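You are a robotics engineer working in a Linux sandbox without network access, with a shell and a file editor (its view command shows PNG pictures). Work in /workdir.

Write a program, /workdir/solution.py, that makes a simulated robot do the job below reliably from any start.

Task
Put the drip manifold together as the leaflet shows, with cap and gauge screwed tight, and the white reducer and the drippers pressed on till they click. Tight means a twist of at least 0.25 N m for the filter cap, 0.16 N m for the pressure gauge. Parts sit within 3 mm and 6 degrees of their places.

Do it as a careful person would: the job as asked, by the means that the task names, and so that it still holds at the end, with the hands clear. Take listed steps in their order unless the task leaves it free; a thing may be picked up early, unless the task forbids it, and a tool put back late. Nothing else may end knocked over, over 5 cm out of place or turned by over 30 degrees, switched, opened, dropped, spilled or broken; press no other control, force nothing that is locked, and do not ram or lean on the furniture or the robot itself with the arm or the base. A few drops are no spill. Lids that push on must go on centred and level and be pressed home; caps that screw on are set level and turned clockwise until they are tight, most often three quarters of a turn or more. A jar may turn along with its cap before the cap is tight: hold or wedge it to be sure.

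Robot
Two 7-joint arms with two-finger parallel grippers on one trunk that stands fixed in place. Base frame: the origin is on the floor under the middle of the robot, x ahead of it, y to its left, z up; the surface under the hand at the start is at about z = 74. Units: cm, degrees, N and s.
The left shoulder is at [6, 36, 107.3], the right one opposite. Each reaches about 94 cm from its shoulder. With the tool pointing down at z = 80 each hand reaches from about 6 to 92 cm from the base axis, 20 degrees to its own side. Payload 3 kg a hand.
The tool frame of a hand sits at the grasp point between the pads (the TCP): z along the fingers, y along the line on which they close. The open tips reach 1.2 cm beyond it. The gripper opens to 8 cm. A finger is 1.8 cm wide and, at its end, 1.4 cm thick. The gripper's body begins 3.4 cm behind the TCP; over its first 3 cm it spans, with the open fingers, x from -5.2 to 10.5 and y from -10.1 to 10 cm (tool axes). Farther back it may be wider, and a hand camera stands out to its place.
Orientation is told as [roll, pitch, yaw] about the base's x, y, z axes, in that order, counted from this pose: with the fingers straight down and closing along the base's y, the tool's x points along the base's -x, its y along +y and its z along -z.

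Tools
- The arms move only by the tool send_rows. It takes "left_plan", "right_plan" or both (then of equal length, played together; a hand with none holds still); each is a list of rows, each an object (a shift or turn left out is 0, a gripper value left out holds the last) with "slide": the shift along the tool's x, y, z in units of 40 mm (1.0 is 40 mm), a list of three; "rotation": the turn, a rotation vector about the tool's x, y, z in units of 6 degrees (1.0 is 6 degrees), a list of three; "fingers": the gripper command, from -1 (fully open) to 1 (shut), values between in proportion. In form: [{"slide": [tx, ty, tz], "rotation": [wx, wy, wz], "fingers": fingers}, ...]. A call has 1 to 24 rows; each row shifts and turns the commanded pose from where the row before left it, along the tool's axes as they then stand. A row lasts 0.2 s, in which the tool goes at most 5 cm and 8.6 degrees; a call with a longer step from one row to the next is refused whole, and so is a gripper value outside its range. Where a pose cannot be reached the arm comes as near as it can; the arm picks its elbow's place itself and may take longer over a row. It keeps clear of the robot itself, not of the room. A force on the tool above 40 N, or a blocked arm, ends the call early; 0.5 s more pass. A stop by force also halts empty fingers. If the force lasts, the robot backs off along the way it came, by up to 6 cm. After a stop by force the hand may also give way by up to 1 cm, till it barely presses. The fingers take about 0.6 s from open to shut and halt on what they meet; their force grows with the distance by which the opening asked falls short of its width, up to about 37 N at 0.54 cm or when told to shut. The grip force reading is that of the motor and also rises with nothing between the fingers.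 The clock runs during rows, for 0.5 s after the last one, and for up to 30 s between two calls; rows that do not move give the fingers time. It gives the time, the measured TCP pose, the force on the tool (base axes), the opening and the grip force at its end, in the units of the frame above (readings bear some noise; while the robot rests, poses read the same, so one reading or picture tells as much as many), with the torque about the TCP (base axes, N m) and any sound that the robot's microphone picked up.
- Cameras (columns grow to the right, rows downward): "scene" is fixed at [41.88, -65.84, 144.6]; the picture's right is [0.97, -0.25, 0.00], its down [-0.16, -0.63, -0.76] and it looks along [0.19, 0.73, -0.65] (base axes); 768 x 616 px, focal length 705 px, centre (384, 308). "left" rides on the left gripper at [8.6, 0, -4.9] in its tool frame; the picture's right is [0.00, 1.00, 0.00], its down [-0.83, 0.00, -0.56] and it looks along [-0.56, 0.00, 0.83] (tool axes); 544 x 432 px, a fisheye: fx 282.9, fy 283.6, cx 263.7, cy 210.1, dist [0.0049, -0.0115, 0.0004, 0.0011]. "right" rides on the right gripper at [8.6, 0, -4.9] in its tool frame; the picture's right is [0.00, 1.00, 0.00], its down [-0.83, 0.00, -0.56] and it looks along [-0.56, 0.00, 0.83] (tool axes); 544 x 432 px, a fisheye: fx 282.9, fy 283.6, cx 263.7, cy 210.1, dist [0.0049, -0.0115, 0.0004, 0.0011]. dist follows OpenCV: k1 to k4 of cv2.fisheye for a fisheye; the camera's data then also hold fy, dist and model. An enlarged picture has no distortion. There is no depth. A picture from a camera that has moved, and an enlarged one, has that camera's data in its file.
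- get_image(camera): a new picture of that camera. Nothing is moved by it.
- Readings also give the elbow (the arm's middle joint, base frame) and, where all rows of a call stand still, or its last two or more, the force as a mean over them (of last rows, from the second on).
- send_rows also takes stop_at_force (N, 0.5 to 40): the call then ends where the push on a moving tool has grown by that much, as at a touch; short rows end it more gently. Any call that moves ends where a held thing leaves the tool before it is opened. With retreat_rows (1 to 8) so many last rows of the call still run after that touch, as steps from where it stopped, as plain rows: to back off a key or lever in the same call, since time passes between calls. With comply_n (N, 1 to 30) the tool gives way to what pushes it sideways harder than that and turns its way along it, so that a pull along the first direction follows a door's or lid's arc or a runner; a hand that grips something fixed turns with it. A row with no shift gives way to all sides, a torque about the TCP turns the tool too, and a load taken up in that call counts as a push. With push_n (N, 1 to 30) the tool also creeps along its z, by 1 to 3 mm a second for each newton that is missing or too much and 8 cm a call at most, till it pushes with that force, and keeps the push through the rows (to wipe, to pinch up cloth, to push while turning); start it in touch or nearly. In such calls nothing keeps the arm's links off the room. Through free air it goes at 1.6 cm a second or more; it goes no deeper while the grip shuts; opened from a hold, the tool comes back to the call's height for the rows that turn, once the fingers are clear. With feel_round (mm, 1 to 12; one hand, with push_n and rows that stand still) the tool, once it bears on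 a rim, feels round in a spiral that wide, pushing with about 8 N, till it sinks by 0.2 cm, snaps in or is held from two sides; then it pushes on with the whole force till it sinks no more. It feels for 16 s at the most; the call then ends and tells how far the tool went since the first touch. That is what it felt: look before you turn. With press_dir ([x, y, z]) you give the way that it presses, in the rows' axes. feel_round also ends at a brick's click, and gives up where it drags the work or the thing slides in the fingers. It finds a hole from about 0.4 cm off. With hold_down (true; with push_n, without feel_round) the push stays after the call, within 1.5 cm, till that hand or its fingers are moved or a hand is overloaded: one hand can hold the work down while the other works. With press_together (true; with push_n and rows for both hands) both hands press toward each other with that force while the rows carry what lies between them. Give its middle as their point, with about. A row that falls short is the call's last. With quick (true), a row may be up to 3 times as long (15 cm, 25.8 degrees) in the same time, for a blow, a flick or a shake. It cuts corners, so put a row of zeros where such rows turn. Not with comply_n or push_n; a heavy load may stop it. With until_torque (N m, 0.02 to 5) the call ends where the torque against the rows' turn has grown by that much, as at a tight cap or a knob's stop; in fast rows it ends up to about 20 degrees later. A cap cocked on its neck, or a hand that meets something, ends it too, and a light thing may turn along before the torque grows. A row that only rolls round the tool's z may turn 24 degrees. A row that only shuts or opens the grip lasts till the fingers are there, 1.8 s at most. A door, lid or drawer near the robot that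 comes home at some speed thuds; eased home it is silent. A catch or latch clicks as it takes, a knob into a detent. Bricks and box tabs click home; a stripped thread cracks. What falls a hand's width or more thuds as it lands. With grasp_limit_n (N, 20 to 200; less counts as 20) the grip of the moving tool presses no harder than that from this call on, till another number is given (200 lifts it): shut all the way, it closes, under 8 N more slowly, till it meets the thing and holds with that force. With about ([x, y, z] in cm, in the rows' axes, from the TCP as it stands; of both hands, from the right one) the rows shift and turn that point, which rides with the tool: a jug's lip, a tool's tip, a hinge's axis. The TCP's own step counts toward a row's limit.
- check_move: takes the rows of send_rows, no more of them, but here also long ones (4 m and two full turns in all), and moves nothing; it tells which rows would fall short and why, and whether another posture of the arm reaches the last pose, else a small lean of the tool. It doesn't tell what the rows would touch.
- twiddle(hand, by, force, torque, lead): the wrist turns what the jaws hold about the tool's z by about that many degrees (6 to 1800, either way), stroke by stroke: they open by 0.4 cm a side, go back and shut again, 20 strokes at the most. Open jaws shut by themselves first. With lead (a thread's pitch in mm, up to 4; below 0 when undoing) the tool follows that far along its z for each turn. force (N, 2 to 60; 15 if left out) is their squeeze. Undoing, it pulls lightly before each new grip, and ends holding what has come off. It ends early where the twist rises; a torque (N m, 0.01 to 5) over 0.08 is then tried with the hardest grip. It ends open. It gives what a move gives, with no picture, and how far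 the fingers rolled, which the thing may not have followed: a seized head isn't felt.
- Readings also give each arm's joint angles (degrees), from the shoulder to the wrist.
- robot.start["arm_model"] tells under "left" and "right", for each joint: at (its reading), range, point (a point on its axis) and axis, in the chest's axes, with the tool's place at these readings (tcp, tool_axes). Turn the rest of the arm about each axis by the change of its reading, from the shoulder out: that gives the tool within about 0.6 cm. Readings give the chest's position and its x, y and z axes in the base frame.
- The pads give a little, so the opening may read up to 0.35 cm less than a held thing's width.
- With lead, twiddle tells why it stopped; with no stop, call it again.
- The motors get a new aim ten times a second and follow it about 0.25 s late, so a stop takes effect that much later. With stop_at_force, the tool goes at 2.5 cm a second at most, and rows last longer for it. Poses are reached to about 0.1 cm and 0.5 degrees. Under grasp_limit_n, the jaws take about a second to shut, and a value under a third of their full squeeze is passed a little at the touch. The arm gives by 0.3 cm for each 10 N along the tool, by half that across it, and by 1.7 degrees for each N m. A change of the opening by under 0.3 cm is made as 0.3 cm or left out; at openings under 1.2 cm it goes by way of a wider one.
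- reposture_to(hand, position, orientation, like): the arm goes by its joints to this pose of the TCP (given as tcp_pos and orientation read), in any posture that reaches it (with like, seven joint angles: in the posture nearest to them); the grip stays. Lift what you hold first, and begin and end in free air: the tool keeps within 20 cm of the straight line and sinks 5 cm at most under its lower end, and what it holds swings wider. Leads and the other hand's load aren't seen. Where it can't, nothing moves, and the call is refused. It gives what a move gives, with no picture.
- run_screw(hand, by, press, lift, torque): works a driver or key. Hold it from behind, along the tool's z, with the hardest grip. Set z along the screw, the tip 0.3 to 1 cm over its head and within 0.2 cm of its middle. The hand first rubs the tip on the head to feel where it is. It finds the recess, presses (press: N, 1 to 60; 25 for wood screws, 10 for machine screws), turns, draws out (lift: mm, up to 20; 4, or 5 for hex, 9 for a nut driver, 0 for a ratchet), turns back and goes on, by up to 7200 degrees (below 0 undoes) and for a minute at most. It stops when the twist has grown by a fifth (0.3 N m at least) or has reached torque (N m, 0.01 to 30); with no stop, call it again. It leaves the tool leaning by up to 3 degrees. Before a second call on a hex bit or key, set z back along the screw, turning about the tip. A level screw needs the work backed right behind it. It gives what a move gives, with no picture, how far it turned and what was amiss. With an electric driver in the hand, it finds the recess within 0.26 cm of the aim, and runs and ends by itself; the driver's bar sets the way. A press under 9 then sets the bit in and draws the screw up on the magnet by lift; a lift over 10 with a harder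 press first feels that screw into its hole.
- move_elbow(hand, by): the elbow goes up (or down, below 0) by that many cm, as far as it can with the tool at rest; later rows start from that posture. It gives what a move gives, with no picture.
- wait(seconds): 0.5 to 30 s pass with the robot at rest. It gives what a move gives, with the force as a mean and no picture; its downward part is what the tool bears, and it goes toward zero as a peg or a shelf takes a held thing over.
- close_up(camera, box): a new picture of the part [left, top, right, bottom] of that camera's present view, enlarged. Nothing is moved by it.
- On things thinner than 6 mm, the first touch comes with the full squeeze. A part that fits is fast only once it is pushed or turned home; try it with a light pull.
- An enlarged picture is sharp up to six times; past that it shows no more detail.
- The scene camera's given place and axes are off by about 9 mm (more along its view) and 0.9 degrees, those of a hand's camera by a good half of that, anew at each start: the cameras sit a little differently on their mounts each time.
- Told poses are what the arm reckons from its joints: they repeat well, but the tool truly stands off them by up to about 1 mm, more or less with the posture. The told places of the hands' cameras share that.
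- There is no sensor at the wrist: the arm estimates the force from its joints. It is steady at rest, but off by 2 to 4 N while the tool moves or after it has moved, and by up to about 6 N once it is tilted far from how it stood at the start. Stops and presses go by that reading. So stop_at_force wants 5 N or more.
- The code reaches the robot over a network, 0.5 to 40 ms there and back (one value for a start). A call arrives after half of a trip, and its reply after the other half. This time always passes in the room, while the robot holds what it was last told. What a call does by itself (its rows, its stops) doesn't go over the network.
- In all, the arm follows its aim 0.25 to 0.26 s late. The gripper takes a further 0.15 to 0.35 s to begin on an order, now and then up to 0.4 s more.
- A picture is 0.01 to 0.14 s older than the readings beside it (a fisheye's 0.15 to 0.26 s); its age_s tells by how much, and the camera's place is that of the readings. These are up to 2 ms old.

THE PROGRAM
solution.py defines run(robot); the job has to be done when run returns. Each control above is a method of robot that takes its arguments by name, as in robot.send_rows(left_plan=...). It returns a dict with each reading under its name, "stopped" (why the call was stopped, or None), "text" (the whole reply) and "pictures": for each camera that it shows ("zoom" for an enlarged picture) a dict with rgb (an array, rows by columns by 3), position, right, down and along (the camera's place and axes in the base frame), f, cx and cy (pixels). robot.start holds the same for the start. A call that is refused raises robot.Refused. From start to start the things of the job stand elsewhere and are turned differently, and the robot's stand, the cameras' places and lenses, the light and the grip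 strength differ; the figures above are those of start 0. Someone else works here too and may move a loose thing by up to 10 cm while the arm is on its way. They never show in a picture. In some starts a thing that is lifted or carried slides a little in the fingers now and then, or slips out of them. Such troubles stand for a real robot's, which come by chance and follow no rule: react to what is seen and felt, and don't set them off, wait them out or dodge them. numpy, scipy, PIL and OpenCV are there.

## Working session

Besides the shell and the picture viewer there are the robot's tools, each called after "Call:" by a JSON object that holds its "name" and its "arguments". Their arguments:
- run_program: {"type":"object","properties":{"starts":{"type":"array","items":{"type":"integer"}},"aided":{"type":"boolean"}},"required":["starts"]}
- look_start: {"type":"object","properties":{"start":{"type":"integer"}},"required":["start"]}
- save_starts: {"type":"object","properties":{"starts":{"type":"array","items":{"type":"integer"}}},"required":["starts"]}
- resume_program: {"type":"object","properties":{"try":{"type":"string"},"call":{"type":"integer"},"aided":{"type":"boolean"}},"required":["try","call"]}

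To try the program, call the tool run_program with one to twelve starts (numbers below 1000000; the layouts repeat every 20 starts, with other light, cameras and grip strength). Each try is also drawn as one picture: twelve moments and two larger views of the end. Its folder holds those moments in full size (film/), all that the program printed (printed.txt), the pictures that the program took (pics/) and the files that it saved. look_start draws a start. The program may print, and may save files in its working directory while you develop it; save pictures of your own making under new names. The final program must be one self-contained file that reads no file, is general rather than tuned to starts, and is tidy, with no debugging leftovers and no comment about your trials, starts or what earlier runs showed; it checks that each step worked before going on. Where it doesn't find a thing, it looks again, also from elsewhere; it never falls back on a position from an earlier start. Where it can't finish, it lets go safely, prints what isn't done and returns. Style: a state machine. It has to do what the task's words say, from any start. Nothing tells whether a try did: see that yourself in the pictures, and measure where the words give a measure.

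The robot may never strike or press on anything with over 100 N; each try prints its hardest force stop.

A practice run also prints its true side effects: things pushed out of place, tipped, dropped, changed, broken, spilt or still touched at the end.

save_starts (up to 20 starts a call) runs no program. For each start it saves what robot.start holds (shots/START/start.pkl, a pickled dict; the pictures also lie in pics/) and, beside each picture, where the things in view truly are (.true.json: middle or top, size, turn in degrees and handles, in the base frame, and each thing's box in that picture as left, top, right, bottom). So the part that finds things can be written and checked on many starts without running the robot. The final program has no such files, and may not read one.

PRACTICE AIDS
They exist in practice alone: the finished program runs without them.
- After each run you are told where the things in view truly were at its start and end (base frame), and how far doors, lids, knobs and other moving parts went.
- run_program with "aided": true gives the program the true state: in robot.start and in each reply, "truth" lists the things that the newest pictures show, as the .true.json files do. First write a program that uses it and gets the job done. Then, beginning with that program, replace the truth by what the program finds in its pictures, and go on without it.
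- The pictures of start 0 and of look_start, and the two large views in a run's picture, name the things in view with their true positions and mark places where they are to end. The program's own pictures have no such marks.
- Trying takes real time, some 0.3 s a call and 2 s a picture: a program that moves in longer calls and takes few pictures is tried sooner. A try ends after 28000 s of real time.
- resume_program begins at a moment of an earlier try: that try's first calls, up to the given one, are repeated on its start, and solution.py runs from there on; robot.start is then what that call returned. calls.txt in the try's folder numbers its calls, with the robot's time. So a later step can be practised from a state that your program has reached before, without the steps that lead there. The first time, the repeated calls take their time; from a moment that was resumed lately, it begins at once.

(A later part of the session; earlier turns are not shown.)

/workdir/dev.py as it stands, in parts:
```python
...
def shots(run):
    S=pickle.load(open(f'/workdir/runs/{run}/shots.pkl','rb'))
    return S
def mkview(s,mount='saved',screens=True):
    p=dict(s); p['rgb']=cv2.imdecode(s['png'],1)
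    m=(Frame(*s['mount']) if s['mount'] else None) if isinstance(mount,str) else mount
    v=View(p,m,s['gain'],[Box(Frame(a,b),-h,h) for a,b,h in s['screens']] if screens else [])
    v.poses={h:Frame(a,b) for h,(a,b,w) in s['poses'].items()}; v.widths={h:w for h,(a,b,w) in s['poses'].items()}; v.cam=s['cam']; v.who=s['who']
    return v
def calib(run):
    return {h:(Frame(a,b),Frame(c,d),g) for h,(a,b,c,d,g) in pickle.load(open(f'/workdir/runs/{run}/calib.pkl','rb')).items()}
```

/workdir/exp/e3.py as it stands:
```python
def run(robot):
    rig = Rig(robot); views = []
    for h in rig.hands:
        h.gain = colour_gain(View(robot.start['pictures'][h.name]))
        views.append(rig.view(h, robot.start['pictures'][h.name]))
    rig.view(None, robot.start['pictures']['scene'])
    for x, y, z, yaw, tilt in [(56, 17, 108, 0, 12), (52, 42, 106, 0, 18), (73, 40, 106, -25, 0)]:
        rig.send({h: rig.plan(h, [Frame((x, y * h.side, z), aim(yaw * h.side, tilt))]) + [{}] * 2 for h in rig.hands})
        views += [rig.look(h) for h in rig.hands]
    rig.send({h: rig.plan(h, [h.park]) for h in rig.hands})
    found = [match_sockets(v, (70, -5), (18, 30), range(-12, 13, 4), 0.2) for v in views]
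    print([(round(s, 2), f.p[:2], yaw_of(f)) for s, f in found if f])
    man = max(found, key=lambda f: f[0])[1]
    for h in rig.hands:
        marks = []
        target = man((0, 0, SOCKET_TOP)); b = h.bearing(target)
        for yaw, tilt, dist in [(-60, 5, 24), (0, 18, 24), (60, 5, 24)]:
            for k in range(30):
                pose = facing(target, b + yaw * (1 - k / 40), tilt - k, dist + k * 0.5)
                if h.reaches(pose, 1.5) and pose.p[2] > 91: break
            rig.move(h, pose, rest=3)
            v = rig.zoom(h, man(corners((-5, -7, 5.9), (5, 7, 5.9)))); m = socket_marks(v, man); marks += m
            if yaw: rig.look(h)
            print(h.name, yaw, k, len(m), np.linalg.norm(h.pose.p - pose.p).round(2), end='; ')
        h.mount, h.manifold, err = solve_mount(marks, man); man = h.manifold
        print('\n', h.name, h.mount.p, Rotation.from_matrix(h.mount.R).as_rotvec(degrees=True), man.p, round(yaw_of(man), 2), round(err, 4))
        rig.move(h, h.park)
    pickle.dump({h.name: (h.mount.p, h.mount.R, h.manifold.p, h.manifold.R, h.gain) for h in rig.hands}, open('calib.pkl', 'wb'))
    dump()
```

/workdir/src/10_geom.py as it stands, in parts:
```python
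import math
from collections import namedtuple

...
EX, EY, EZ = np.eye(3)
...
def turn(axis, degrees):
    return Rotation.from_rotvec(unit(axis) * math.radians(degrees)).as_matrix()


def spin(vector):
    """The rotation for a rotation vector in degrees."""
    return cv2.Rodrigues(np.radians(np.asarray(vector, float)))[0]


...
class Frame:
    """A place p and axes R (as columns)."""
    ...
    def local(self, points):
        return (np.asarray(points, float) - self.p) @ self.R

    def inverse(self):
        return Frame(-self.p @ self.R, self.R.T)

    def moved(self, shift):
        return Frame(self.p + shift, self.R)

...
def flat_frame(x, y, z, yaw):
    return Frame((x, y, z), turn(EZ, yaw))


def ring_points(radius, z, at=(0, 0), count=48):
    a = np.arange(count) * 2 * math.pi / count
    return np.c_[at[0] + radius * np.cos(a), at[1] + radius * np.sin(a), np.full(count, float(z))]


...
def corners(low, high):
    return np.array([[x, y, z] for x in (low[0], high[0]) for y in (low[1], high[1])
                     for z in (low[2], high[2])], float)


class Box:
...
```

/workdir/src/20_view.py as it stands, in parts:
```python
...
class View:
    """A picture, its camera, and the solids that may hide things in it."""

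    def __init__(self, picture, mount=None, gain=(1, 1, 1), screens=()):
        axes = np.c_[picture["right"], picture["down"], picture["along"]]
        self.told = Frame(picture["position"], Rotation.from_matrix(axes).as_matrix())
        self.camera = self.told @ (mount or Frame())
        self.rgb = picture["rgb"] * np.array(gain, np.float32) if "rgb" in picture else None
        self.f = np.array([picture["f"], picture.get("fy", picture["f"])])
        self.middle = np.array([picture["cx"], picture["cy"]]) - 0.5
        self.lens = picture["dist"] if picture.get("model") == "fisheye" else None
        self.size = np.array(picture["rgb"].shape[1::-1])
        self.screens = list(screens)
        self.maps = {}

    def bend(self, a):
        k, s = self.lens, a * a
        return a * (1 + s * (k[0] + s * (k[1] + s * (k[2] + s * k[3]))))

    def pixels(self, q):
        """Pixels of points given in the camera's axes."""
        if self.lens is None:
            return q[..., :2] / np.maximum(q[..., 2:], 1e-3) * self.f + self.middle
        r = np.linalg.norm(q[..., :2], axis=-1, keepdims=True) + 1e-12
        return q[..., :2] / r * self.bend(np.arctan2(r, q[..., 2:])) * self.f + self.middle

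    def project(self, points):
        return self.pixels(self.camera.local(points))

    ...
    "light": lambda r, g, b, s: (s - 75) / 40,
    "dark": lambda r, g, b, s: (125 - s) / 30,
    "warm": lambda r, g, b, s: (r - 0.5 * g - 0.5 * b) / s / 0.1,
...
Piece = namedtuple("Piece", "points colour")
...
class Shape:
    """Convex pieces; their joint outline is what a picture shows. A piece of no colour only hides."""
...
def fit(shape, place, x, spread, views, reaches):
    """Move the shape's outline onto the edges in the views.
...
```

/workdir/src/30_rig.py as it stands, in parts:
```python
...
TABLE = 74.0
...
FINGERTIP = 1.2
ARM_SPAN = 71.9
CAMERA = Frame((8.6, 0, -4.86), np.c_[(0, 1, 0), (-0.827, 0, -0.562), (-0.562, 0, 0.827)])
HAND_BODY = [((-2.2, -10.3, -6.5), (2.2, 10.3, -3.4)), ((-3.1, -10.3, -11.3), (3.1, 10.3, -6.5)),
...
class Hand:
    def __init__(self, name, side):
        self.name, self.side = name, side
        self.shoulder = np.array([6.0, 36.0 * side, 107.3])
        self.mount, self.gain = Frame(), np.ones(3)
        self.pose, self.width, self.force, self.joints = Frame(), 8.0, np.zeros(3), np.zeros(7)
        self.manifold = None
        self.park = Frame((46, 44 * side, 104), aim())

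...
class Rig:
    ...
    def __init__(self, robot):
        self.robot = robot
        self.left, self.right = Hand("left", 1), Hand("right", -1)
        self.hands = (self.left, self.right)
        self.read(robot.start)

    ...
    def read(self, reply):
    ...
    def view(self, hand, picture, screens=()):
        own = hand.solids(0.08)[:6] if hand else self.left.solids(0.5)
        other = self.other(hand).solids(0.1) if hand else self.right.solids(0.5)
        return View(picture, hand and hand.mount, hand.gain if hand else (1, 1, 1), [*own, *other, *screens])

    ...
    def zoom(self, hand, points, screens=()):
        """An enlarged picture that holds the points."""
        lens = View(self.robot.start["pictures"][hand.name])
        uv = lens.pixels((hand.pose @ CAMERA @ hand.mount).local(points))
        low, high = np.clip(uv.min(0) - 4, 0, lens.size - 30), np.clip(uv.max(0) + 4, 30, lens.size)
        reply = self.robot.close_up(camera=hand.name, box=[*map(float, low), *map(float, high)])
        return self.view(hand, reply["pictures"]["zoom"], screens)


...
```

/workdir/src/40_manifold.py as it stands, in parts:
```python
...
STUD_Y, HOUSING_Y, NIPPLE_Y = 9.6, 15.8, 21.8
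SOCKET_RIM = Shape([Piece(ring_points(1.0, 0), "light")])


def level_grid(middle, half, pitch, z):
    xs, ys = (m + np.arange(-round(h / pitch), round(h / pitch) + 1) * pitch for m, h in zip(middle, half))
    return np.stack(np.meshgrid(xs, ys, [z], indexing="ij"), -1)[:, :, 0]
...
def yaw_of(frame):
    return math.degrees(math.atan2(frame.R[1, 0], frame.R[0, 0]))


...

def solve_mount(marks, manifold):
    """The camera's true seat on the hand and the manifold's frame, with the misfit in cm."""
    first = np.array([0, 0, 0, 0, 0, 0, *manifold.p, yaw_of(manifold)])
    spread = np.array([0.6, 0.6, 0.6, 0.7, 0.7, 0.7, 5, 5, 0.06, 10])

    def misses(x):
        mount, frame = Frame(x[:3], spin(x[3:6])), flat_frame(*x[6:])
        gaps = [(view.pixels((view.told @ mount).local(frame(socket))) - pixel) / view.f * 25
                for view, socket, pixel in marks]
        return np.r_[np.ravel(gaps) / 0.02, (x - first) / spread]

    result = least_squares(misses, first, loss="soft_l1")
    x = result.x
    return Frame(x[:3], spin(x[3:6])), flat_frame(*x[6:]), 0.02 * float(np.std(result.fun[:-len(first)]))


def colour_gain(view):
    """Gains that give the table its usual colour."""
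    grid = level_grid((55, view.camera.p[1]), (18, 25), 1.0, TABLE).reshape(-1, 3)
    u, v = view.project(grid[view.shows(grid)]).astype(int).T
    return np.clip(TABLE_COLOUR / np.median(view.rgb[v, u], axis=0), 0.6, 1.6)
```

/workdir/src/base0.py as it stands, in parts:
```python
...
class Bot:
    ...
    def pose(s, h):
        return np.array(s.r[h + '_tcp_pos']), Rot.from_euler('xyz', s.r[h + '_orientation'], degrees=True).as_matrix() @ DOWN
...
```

```bash
cd /workdir; python3 - <<'EOF'
import re
s=open('src/20_view.py').read()
s=s.replace('''    def __init__(self, picture, mount=None, gain=(1, 1, 1), screens=()):
        axes = np.c_[picture["right"], picture["down"], picture["along"]]
        self.told = Frame(picture["position"], Rotation.from_matrix(axes).as_matrix())
        self.camera = self.told @ (mount or Frame())
        self.rgb = picture["rgb"] * np.array(gain, np.float32) if "rgb" in picture else None
''','''    def __init__(self, picture, hand=None, screens=()):
        if hand:
            self.hand, self.tool, self.camera = hand, hand.pose, hand.pose @ hand.mount
        else:
            self.hand, self.tool = None, None
            self.camera = Frame(picture["position"], np.c_[picture["right"], picture["down"], picture["along"]])
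        self.rgb = picture["rgb"] * np.array(hand.gain if hand else (1, 1, 1), np.float32)
''')
open('src/20_view.py','w').write(s)
s=open('src/30_rig.py').read()
s=s.replace('''CAMERA = Frame((8.6, 0, -4.86), np.c_[(0, 1, 0), (-0.827, 0, -0.562), (-0.562, 0, 0.827)])''','''CAMERA = Frame((8.6, 0, -4.86), turn(EY, -34.2) @ turn(EZ, 90))''')
s=s.replace("self.mount, self.gain = Frame(), np.ones(3)","self.mount, self.gain = CAMERA, np.ones(3)")
s=s.replace("View(picture, hand and hand.mount, hand.gain if hand else (1, 1, 1), [*own, *other, *screens])","View(picture, hand, [*own, *other, *screens])")
s=s.replace('''        lens = View(self.robot.start["pictures"][hand.name])
        uv = lens.pixels((hand.pose @ CAMERA @ hand.mount).local(points))
''','''        lens = View(self.robot.start["pictures"][hand.name], hand)
        uv = lens.project(points)
''')
open('src/30_rig.py','w').write(s)
s=open('src/40_manifold.py').read()
a=s.index('def solve_mount');b=s.index('def colour_gain')
s=s[:a]+'''def pad_marks(views, mount):
    """The pixels of the open pads' middles in wide views, as (view, place on the tool, pixel)."""
    def seat(x):
        return mount.inverse() @ Frame(x[:3], turn(CAMERA.axis, x[3]))

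    views = [view.unscreened() for view in views]
    found = fit(PADS, lambda x, v: seat(x)(PADS.points), np.zeros(4), (0.3, 0.3, 0.3, 1), views,
                (0.4, 0.3, 0.2, 0.15, 0.1, 0.06))
    if found.support < 0.6:
        return []
    return [(views[0], spot, views[0].pixels(seat(found.x)(spot))) for spot in ((0, 4.4, 0.3), (0, -4.4, 0.3))]


def solve_mount(sockets, pads, manifold):
    """The camera's true seat on the hand and the manifold's frame, with the misfit in cm."""
    views = list({id(view): view for view, _, _ in sockets}.values())
    first = np.r_[np.zeros(6), manifold.p[:2], TABLE, yaw_of(manifold), np.zeros(3 * len(views))]
    spread = np.r_[0.6, 0.6, 0.6, 0.6, 0.6, 0.6, 5, 5, 0.06, 10, np.full(3 * len(views), 0.05)]

    def misses(x):
        mount, frame = CAMERA @ Frame(x[:3], spin(x[3:6])), flat_frame(*x[6:10])
        cameras = [(view.tool @ mount).moved(shift) for view, shift in zip(views, x[10:].reshape(-1, 3))]
        gaps = [(view.pixels(cameras[views.index(view)].local(frame(spot))) - pixel) / view.f * 25
                for view, spot, pixel in sockets]
        gaps += [(view.pixels(mount.local(spot)) - pixel) / view.f * 10 for view, spot, pixel in pads]
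        return np.r_[np.ravel(gaps) / 0.01, (x - first) / spread]

    result = least_squares(misses, first)
    x = result.x
    return CAMERA @ Frame(x[:3], spin(x[3:6])), flat_frame(*x[6:10]), 0.01 * np.std(result.fun[:-len(first)])


'''+s[b:]
s=s.replace('''SOCKET_RIM = Shape([Piece(ring_points(1.0, 0), "light")])
''','''SOCKET_RIM = Shape([Piece(ring_points(1.0, 0), "light")])
PADS = Shape([Piece(np.vstack([corners((-0.92, 4 * side, -0.495), (0.92, 4.875 * side, 0.865)),
                               corners((-0.585, 4 * side, -0.495), (0.585, 4.875 * side, FINGERTIP))]), "dark")
              for side in (1, -1)])
''')
open('src/40_manifold.py','w').write(s)
s=open('src/20_view.py').read()
s=s.replace('''    def bend(self, a):''','''    def unscreened(self):
        twin = copy.copy(self)
        twin.screens = []
        return twin

    def bend(self, a):''')
s=s.replace('"dark": lambda r, g, b, s: (125 - s) / 30','"dark": lambda r, g, b, s: (110 - s) / 22')
open('src/20_view.py','w').write(s)
s=open('src/10_geom.py').read()
s=s.replace("import math\n","import copy\nimport math\n",1)
open('src/10_geom.py','w').write(s)
s=open('dev.py').read()
s=s[:s.index('def mkview')]+'''def mkview(s,hand=None,screens=True):
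    p=dict(s); p['rgb']=cv2.imdecode(s['png'],1)
    h=None
    if s['cam']!='scene':
        h=hand or Hand(s['cam'],1 if s['cam']=='left' else -1)
        if hand is None: h.mount=Frame(*s['mount']); h.gain=s['gain']
        a,b,w=s['poses'][s['cam']]; h.pose=Frame(a,b); h.width=w
    v=View(p,h,[Box(Frame(a,b),-h_,h_) for a,b,h_ in s['screens']] if screens else [])
    v.poses={h:Frame(a,b) for h,(a,b,w) in s['poses'].items()}; v.widths={h:w for h,(a,b,w) in s['poses'].items()}; v.cam=s['cam']; v.who=s['who']
    return v
def truth(start):
    T={}
    for c in ['scene','left','right']:
        for t in json.load(open(f'/workdir/shots/{start%20}/pics/000_{c}.true.json'))['things']: T[(t['name'],tuple(t['centre']))]=t
    return list(T.values())
'''
open('dev.py','w').write(s)
s=open('exp/e3.py').read()
s=s.replace("View(robot.start['pictures'][h.name]))","View(robot.start['pictures'][h.name], h))")
s=s.replace("    print([(round(s, 2), f.p[:2], yaw_of(f)) for s, f in found if f])\n","")
s=s.replace("            print(h.name, yaw, k, len(m), np.linalg.norm(h.pose.p - pose.p).round(2), end='; ')\n","")
s=s.replace("        h.mount, h.manifold, err = solve_mount(marks, man); man = h.manifold\n","        mount, man, err = solve_mount(marks, [], man)\n        pads = pad_marks([v for v in views if v.hand is h], mount)\n        h.mount, h.manifold, err = solve_mount(marks, pads, man); man = h.manifold\n")
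s=re.sub(r"        print\('\\n'.*\n","        print(len(marks), len(pads), man.p, round(yaw_of(man), 2), round(err, 3), end=' ')\n",s)
open('exp/e3.py','w').write(s)
EOF
cat src/[1-4]*.py exp/hook.py exp/e3.py > solution.py; python3 -c "
import solution as s; print(s.CAMERA.R)"
```

```text
[[ 0.   -0.83 -0.56]
 [ 1.    0.    0.  ]
 [ 0.   -0.56  0.83]]
```

Call:
{"name": "run_program", "arguments": {"starts": [0,1,2,3,4,5,6,7,8,9]}}

```text
start 0: the program ran to its end; ended at 48 s after 28 calls; force stops 0; side effects: none; picture: runs/007_start0/film.png
truly, at the start (base frame, cm): mesh filter middle [77.0, 27.6, 77.0], turned -164.0 degrees; rubber seal middle [63.0, 37.2, 76.2], turned -90.0 degrees; filter cap middle [65.3, 5.8, 75.9], turned -45.0 degrees; pressure gauge middle [59.9, 18.5, 75.6], turned -138.0 degrees; pressure reducer middle [50.8, 41.7, 75.5], turned -111.0 degrees; dripper middle [72.3, -31.9, 75.0], turned -36.0 degrees; dripper middle [56.6, -9.3, 75.0], turned 48.0 degrees; dripper middle [76.0, -17.9, 75.0], turned 51.0 degrees; dripper middle [76.6, -22.6, 75.0], turned -125.0 degrees; dripper middle [68.1, -8.1, 75.0], turned -122.0 degrees; dripper middle [63.7, -10.8, 75.0], turned -42.0 degrees
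truly, at the end (base frame, cm): mesh filter middle [77.0, 27.6, 77.0], turned -164.0 degrees; rubber seal middle [63.0, 37.2, 76.2], turned -90.0 degrees; filter cap middle [65.3, 5.8, 75.9], turned -45.0 degrees; pressure gauge middle [59.9, 18.5, 75.6], turned -138.0 degrees; pressure reducer middle [50.8, 41.7, 75.5], turned -111.0 degrees; dripper middle [72.3, -31.9, 75.0], turned -36.0 degrees; dripper middle [56.6, -9.3, 75.0], turned 48.0 degrees; dripper middle [76.0, -17.9, 75.0], turned 51.0 degrees; dripper middle [76.6, -22.6, 75.0], turned -125.0 degrees; dripper middle [68.1, -8.1, 75.0], turned -122.0 degrees; dripper middle [63.7, -10.8, 75.0], turned -42.0 degrees
18 2 [73.94  1.18 74.03] 0.4 0.005 18 2 [74.    1.2  73.94] -0.06 0.002

start 1: the program ran to its end; ended at 48 s after 28 calls; force stops 0; side effects: none; picture: runs/007_start1/film.png
truly, at the start (base frame, cm): mesh filter middle [78.6, 23.2, 77.0], turned 140.0 degrees; rubber seal middle [58.0, 37.2, 76.2], turned -90.0 degrees; filter cap middle [67.4, 40.5, 75.9], turned 146.0 degrees; pressure gauge middle [50.0, -1.5, 75.6], turned 36.0 degrees; pressure reducer middle [55.8, 18.5, 75.5], turned -153.0 degrees; dripper middle [75.5, 11.8, 75.1], turned 11.0 degrees; dripper middle [62.0, 20.3, 75.0], turned -106.0 degrees; dripper middle [78.0, -13.5, 75.0], turned -38.0 degrees; dripper middle [71.0, -22.9, 75.0], turned -114.0 degrees; dripper middle [58.8, -0.5, 75.0], turned -115.0 degrees; dripper middle [78.4, -33.3, 75.0], turned 162.0 degrees
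truly, at the end (base frame, cm): mesh filter middle [78.6, 23.2, 77.0], turned 140.0 degrees; rubber seal middle [58.0, 37.2, 76.2], turned -90.0 degrees; filter cap middle [67.4, 40.5, 75.9], turned 146.0 degrees; pressure gauge middle [50.0, -1.5, 75.6], turned 36.0 degrees; pressure reducer middle [55.8, 18.5, 75.5], turned -153.0 degrees; dripper middle [75.5, 11.8, 75.1], turned 11.0 degrees; dripper middle [62.0, 20.3, 75.0], turned -106.0 degrees; dripper middle [78.0, -13.5, 75.0], turned -38.0 degrees; dripper middle [71.0, -22.9, 75.0], turned -114.0 degrees; dripper middle [58.8, -0.5, 75.0], turned -115.0 degrees; dripper middle [78.4, -33.3, 75.0], turned 162.0 degrees
18 2 [68.99  1.21 73.94] 0.05 0.002 18 2 [69.1   1.26 74.03] -0.09 0.002

start 2: the program ran to its end; ended at 48 s after 28 calls; force stops 0; side effects: none; picture: runs/007_start2/film.png
truly, at the start (base frame, cm): mesh filter middle [75.0, 27.0, 77.0], turned 78.0 degrees; rubber seal middle [58.0, 17.2, 76.2], turned -90.0 degrees; filter cap middle [69.8, 14.0, 75.9], turned 72.0 degrees; pressure gauge middle [69.2, 28.9, 75.6], turned 11.0 degrees; pressure reducer middle [48.2, 5.6, 75.5], turned -138.0 degrees; dripper middle [54.6, -20.2, 75.0], turned 48.0 degrees; dripper middle [63.2, -27.8, 75.0], turned -30.0 degrees; dripper middle [72.0, -32.7, 75.0], turned -151.0 degrees; dripper middle [60.1, -4.2, 75.0], turned -83.0 degrees; dripper middle [50.7, -40.5, 75.0], turned -179.0 degrees; dripper middle [52.4, -33.4, 75.0], turned 145.0 degrees; leaflet middle [89.4, -13.1, 87.3], turned -91.0 degrees
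truly, at the end (base frame, cm): mesh filter middle [75.0, 27.0, 77.0], turned 78.0 degrees; rubber seal middle [58.0, 17.2, 76.2], turned -90.0 degrees; filter cap middle [69.8, 14.0, 75.9], turned 72.0 degrees; pressure gauge middle [69.2, 28.9, 75.6], turned 11.0 degrees; pressure reducer middle [48.2, 5.6, 75.5], turned -138.0 degrees; dripper middle [54.6, -20.2, 75.0], turned 48.0 degrees; dripper middle [63.2, -27.8, 75.0], turned -30.0 degrees; dripper middle [72.0, -32.7, 75.0], turned -151.0 degrees; dripper middle [60.1, -4.2, 75.0], turned -83.0 degrees; dripper middle [50.7, -40.5, 75.0], turned -179.0 degrees; dripper middle [52.4, -33.4, 75.0], turned 145.0 degrees
18 2 [ 69.   -18.85  73.94] -0.04 0.002 18 2 [ 68.97 -18.73  73.94] 0.09 0.002

start 3: the program ran to its end; ended at 47 s after 28 calls; force stops 0; side effects: none; picture: runs/007_start3/film.png
truly, at the start (base frame, cm): mesh filter middle [71.5, 26.7, 77.0], turned 91.0 degrees; rubber seal middle [63.0, 22.2, 76.2], turned -90.0 degrees; filter cap middle [51.6, 8.6, 75.9], turned 155.0 degrees; pressure gauge middle [55.8, 26.9, 75.6], turned -53.0 degrees; pressure reducer middle [83.6, 21.2, 75.5], turned -21.0 degrees; dripper middle [55.9, -4.4, 75.0], turned 6.0 degrees; dripper middle [68.3, -21.8, 75.0], turned 78.0 degrees; dripper middle [81.5, -31.0, 75.0], turned 52.0 degrees; dripper middle [64.2, -24.7, 75.0], turned -83.0 degrees; dripper middle [90.9, -39.6, 75.0], turned -94.0 degrees; dripper middle [59.2, -35.5, 75.0], turned 115.0 degrees
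truly, at the end (base frame, cm): mesh filter middle [71.5, 26.7, 77.0], turned 91.0 degrees; rubber seal middle [63.0, 22.2, 76.2], turned -90.0 degrees; filter cap middle [51.6, 8.6, 75.9], turned 155.0 degrees; pressure gauge middle [55.8, 26.9, 75.6], turned -53.0 degrees; pressure reducer middle [83.6, 21.2, 75.5], turned -21.0 degrees; dripper middle [55.9, -4.4, 75.0], turned 6.0 degrees; dripper middle [68.3, -21.8, 75.0], turned 78.0 degrees; dripper middle [81.5, -31.0, 75.0], turned 52.0 degrees; dripper middle [64.2, -24.7, 75.0], turned -83.0 degrees; dripper middle [90.9, -39.6, 75.0], turned -94.0 degrees; dripper middle [59.2, -35.5, 75.0], turned 115.0 degrees
18 2 [ 74.07 -13.89  73.94] 0.01 0.003 18 2 [ 74.04 -13.75  73.97] 0.01 0.002

start 4: the program ran to its end; ended at 49 s after 28 calls; force stops 0; side effects: none; picture: runs/007_start4/film.png
truly, at the start (base frame, cm): mesh filter middle [81.7, 11.3, 77.0], turned -176.0 degrees; rubber seal middle [63.0, 32.2, 76.2], turned -90.0 degrees; filter cap middle [54.8, 41.0, 75.9], turned -104.0 degrees; pressure gauge middle [62.2, 0.2, 75.6], turned 63.0 degrees; pressure reducer middle [55.9, 19.2, 75.5], turned -8.0 degrees; dripper middle [66.4, 10.9, 75.0], turned -35.0 degrees; dripper middle [50.6, 12.4, 75.0], turned -179.0 degrees; dripper middle [50.6, -20.3, 75.0], turned -24.0 degrees; dripper middle [79.6, -20.6, 75.0], turned 20.0 degrees; dripper middle [56.6, -9.9, 75.0], turned 176.0 degrees; dripper middle [75.7, -31.0, 75.0], turned -91.0 degrees
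truly, at the end (base frame, cm): mesh filter middle [81.7, 11.3, 77.0], turned -176.0 degrees; rubber seal middle [63.0, 32.2, 76.2], turned -90.0 degrees; filter cap middle [54.8, 41.0, 75.9], turned -104.0 degrees; pressure gauge middle [62.2, 0.2, 75.6], turned 63.0 degrees; pressure reducer middle [55.9, 19.2, 75.5], turned -8.0 degrees; dripper middle [66.4, 10.9, 75.0], turned -35.0 degrees; dripper middle [50.6, 12.4, 75.0], turned -179.0 degrees; dripper middle [50.6, -20.3, 75.0], turned -24.0 degrees; dripper middle [79.6, -20.6, 75.0], turned 20.0 degrees; dripper middle [56.6, -9.9, 75.0], turned 176.0 degrees; dripper middle [75.7, -31.0, 75.0], turned -91.0 degrees
18 2 [74.04 -3.71 73.99] 0.12 0.002 18 2 [74.02 -3.77 73.97] 0.0 0.003

start 5: the program ran to its end; ended at 48 s after 28 calls; force stops 0; side effects: none; picture: runs/007_start5/film.png
truly, at the start (base frame, cm): mesh filter middle [81.5, 36.7, 77.0], turned 148.0 degrees; rubber seal middle [68.0, 27.2, 76.2], turned -90.0 degrees; filter cap middle [57.2, 13.1, 75.9], turned -104.0 degrees; pressure gauge middle [70.2, -8.1, 75.6], turned -85.0 degrees; pressure reducer middle [81.8, 18.6, 75.5], turned -113.0 degrees; dripper middle [65.2, -2.4, 75.0], turned -10.0 degrees; dripper middle [51.9, -16.4, 75.0], turned -7.0 degrees; dripper middle [86.4, -12.3, 75.0], turned -175.0 degrees; dripper middle [60.1, 1.6, 75.0], turned 79.0 degrees; dripper middle [64.3, -21.5, 75.0], turned -124.0 degrees; dripper middle [82.3, -20.1, 75.0], turned 44.0 degrees
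truly, at the end (base frame, cm): mesh filter middle [81.5, 36.7, 77.0], turned 148.0 degrees; rubber seal middle [68.0, 27.2, 76.2], turned -90.0 degrees; filter cap middle [57.2, 13.1, 75.9], turned -104.0 degrees; pressure gauge middle [70.2, -8.1, 75.6], turned -85.0 degrees; pressure reducer middle [81.8, 18.6, 75.5], turned -113.0 degrees; dripper middle [65.2, -2.4, 75.0], turned -10.0 degrees; dripper middle [51.9, -16.4, 75.0], turned -7.0 degrees; dripper middle [86.4, -12.3, 75.0], turned -175.0 degrees; dripper middle [60.1, 1.6, 75.0], turned 79.0 degrees; dripper middle [64.3, -21.5, 75.0], turned -124.0 degrees; dripper middle [82.3, -20.1, 75.0], turned 44.0 degrees
18 2 [79.04 -8.83 73.97] 0.03 0.002 18 2 [79.06 -8.78 73.94] -0.14 0.002

start 6: the program ran to its end; ended at 49 s after 28 calls; force stops 0; side effects: none; picture: runs/007_start6/film.png
truly, at the start (base frame, cm): mesh filter middle [77.8, 41.2, 77.0], turned 72.0 degrees; rubber seal middle [63.0, 32.2, 76.2], turned -90.0 degrees; filter cap middle [53.0, 21.6, 75.9], turned -172.0 degrees; pressure gauge middle [51.8, 46.6, 75.6], turned 114.0 degrees; pressure reducer middle [57.9, 13.7, 75.5], turned -93.0 degrees; dripper middle [65.8, 18.0, 75.0], turned 87.0 degrees; dripper middle [76.7, -36.1, 75.0], turned 166.0 degrees; dripper middle [61.5, -3.5, 75.0], turned -97.0 degrees; dripper middle [47.2, -7.2, 75.0], turned 123.0 degrees; dripper middle [58.7, -28.1, 75.0], turned -122.0 degrees; dripper middle [63.8, -11.9, 75.0], turned -31.0 degrees
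truly, at the end (base frame, cm): mesh filter middle [77.8, 41.2, 77.0], turned 72.0 degrees; rubber seal middle [63.0, 32.2, 76.2], turned -90.0 degrees; filter cap middle [53.0, 21.6, 75.9], turned -172.0 degrees; pressure gauge middle [51.8, 46.6, 75.6], turned 114.0 degrees; pressure reducer middle [57.9, 13.7, 75.5], turned -93.0 degrees; dripper middle [65.8, 18.0, 75.0], turned 87.0 degrees; dripper middle [76.7, -36.1, 75.0], turned 166.0 degrees; dripper middle [61.5, -3.5, 75.0], turned -97.0 degrees; dripper middle [47.2, -7.2, 75.0], turned 123.0 degrees; dripper middle [58.7, -28.1, 75.0], turned -122.0 degrees; dripper middle [63.8, -11.9, 75.0], turned -31.0 degrees
18 2 [74.09 -3.64 73.95] 0.09 0.002 18 2 [74.04 -3.79 73.97] -0.05 0.002

start 7: the program ran to its end; ended at 48 s after 28 calls; force stops 0; side effects: none; picture: runs/007_start7/film.png
truly, at the start (base frame, cm): mesh filter middle [54.3, 2.7, 77.0], turned -126.0 degrees; rubber seal middle [58.0, 22.2, 76.2], turned -90.0 degrees; filter cap middle [86.4, 20.2, 75.9], turned 73.0 degrees; pressure gauge middle [68.3, 16.9, 75.6], turned -2.0 degrees; pressure reducer middle [41.7, 25.1, 75.5], turned -91.0 degrees; dripper middle [76.4, -4.9, 75.0], turned 86.0 degrees; dripper middle [45.5, -9.6, 75.0], turned -22.0 degrees; dripper middle [71.7, -38.6, 75.0], turned -22.0 degrees; dripper middle [58.2, -35.1, 75.0], turned -33.0 degrees; dripper middle [74.8, -24.3, 75.0], turned -90.0 degrees; dripper middle [67.9, -23.0, 75.0], turned 45.0 degrees
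truly, at the end (base frame, cm): mesh filter middle [54.3, 2.7, 77.0], turned -126.0 degrees; rubber seal middle [58.0, 22.2, 76.2], turned -90.0 degrees; filter cap middle [86.4, 20.2, 75.9], turned 73.0 degrees; pressure gauge middle [68.3, 16.9, 75.6], turned -2.0 degrees; pressure reducer middle [41.7, 25.1, 75.5], turned -91.0 degrees; dripper middle [76.4, -4.9, 75.0], turned 86.0 degrees; dripper middle [45.5, -9.6, 75.0], turned -22.0 degrees; dripper middle [71.7, -38.6, 75.0], turned -22.0 degrees; dripper middle [58.2, -35.1, 75.0], turned -33.0 degrees; dripper middle [74.8, -24.3, 75.0], turned -90.0 degrees; dripper middle [67.9, -23.0, 75.0], turned 45.0 degrees
18 2 [ 69.01 -13.81  73.97] 0.01 0.002 18 2 [ 68.98 -13.75  73.91] 0.03 0.002

start 8: the program ran to its end; ended at 47 s after 28 calls; force stops 0; side effects: none; picture: runs/007_start8/film.png
truly, at the start (base frame, cm): mesh filter middle [58.8, -3.4, 77.0], turned -160.0 degrees; rubber seal middle [58.0, 17.2, 76.2], turned -90.0 degrees; filter cap middle [64.8, 25.3, 75.9], turned 88.0 degrees; pressure gauge middle [50.1, -0.1, 75.6], turned -150.0 degrees; pressure reducer middle [71.7, 34.4, 75.5], turned 149.0 degrees; dripper middle [75.2, -34.3, 75.0], turned 69.0 degrees; dripper middle [54.0, -46.2, 75.0], turned 63.0 degrees; dripper middle [59.0, -43.9, 75.0], turned -103.0 degrees; dripper middle [53.4, -9.9, 75.0], turned -157.0 degrees; dripper middle [71.8, -42.1, 75.0], turned 70.0 degrees; dripper middle [75.4, -16.0, 75.1], turned 7.0 degrees
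truly, at the end (base frame, cm): mesh filter middle [58.8, -3.4, 77.0], turned -160.0 degrees; rubber seal middle [58.0, 17.2, 76.2], turned -90.0 degrees; filter cap middle [64.8, 25.3, 75.9], turned 88.0 degrees; pressure gauge middle [50.1, -0.1, 75.6], turned -150.0 degrees; pressure reducer middle [71.7, 34.4, 75.5], turned 149.0 degrees; dripper middle [75.2, -34.3, 75.0], turned 69.0 degrees; dripper middle [54.0, -46.2, 75.0], turned 63.0 degrees; dripper middle [59.0, -43.9, 75.0], turned -103.0 degrees; dripper middle [53.4, -9.9, 75.0], turned -157.0 degrees; dripper middle [71.8, -42.1, 75.0], turned 70.0 degrees; dripper middle [75.4, -16.0, 75.1], turned 7.0 degrees
18 2 [ 68.94 -18.8   73.94] 0.0 0.003 18 2 [ 69.01 -18.79  73.99] 0.02 0.002

start 9: the program ran to its end; ended at 47 s after 28 calls; force stops 0; side effects: none; picture: runs/007_start9/film.png
truly, at the start (base frame, cm): mesh filter middle [55.7, -11.8, 77.0], turned 122.0 degrees; rubber seal middle [63.0, 17.2, 76.2], turned -90.0 degrees; filter cap middle [83.0, 11.7, 75.9], turned -116.0 degrees; pressure gauge middle [62.5, -10.8, 75.6], turned -176.0 degrees; pressure reducer middle [80.4, 19.1, 75.5], turned 84.0 degrees; dripper middle [52.6, -25.5, 75.0], turned 86.0 degrees; dripper middle [78.7, -31.2, 75.0], turned -13.0 degrees; dripper middle [64.1, -38.2, 75.0], turned -128.0 degrees; dripper middle [66.1, -23.5, 75.0], turned -78.0 degrees; dripper middle [55.8, -29.8, 75.0], turned -89.0 degrees; dripper middle [62.1, -48.5, 75.0], turned -102.0 degrees
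truly, at the end (base frame, cm): mesh filter middle [55.7, -11.8, 77.0], turned 122.0 degrees; rubber seal middle [63.0, 17.2, 76.2], turned -90.0 degrees; filter cap middle [83.0, 11.7, 75.9], turned -116.0 degrees; pressure gauge middle [62.5, -10.8, 75.6], turned -176.0 degrees; pressure reducer middle [80.4, 19.1, 75.5], turned 84.0 degrees; dripper middle [52.6, -25.5, 75.0], turned 86.0 degrees; dripper middle [78.7, -31.2, 75.0], turned -13.0 degrees; dripper middle [64.1, -38.2, 75.0], turned -128.0 degrees; dripper middle [66.1, -23.5, 75.0], turned -78.0 degrees; dripper middle [55.8, -29.8, 75.0], turned -89.0 degrees; dripper middle [62.1, -48.5, 75.0], turned -102.0 degrees
18 2 [ 74.02 -18.84  73.95] 0.11 0.002 18 2 [ 74.02 -18.73  73.97] -0.0 0.001
```

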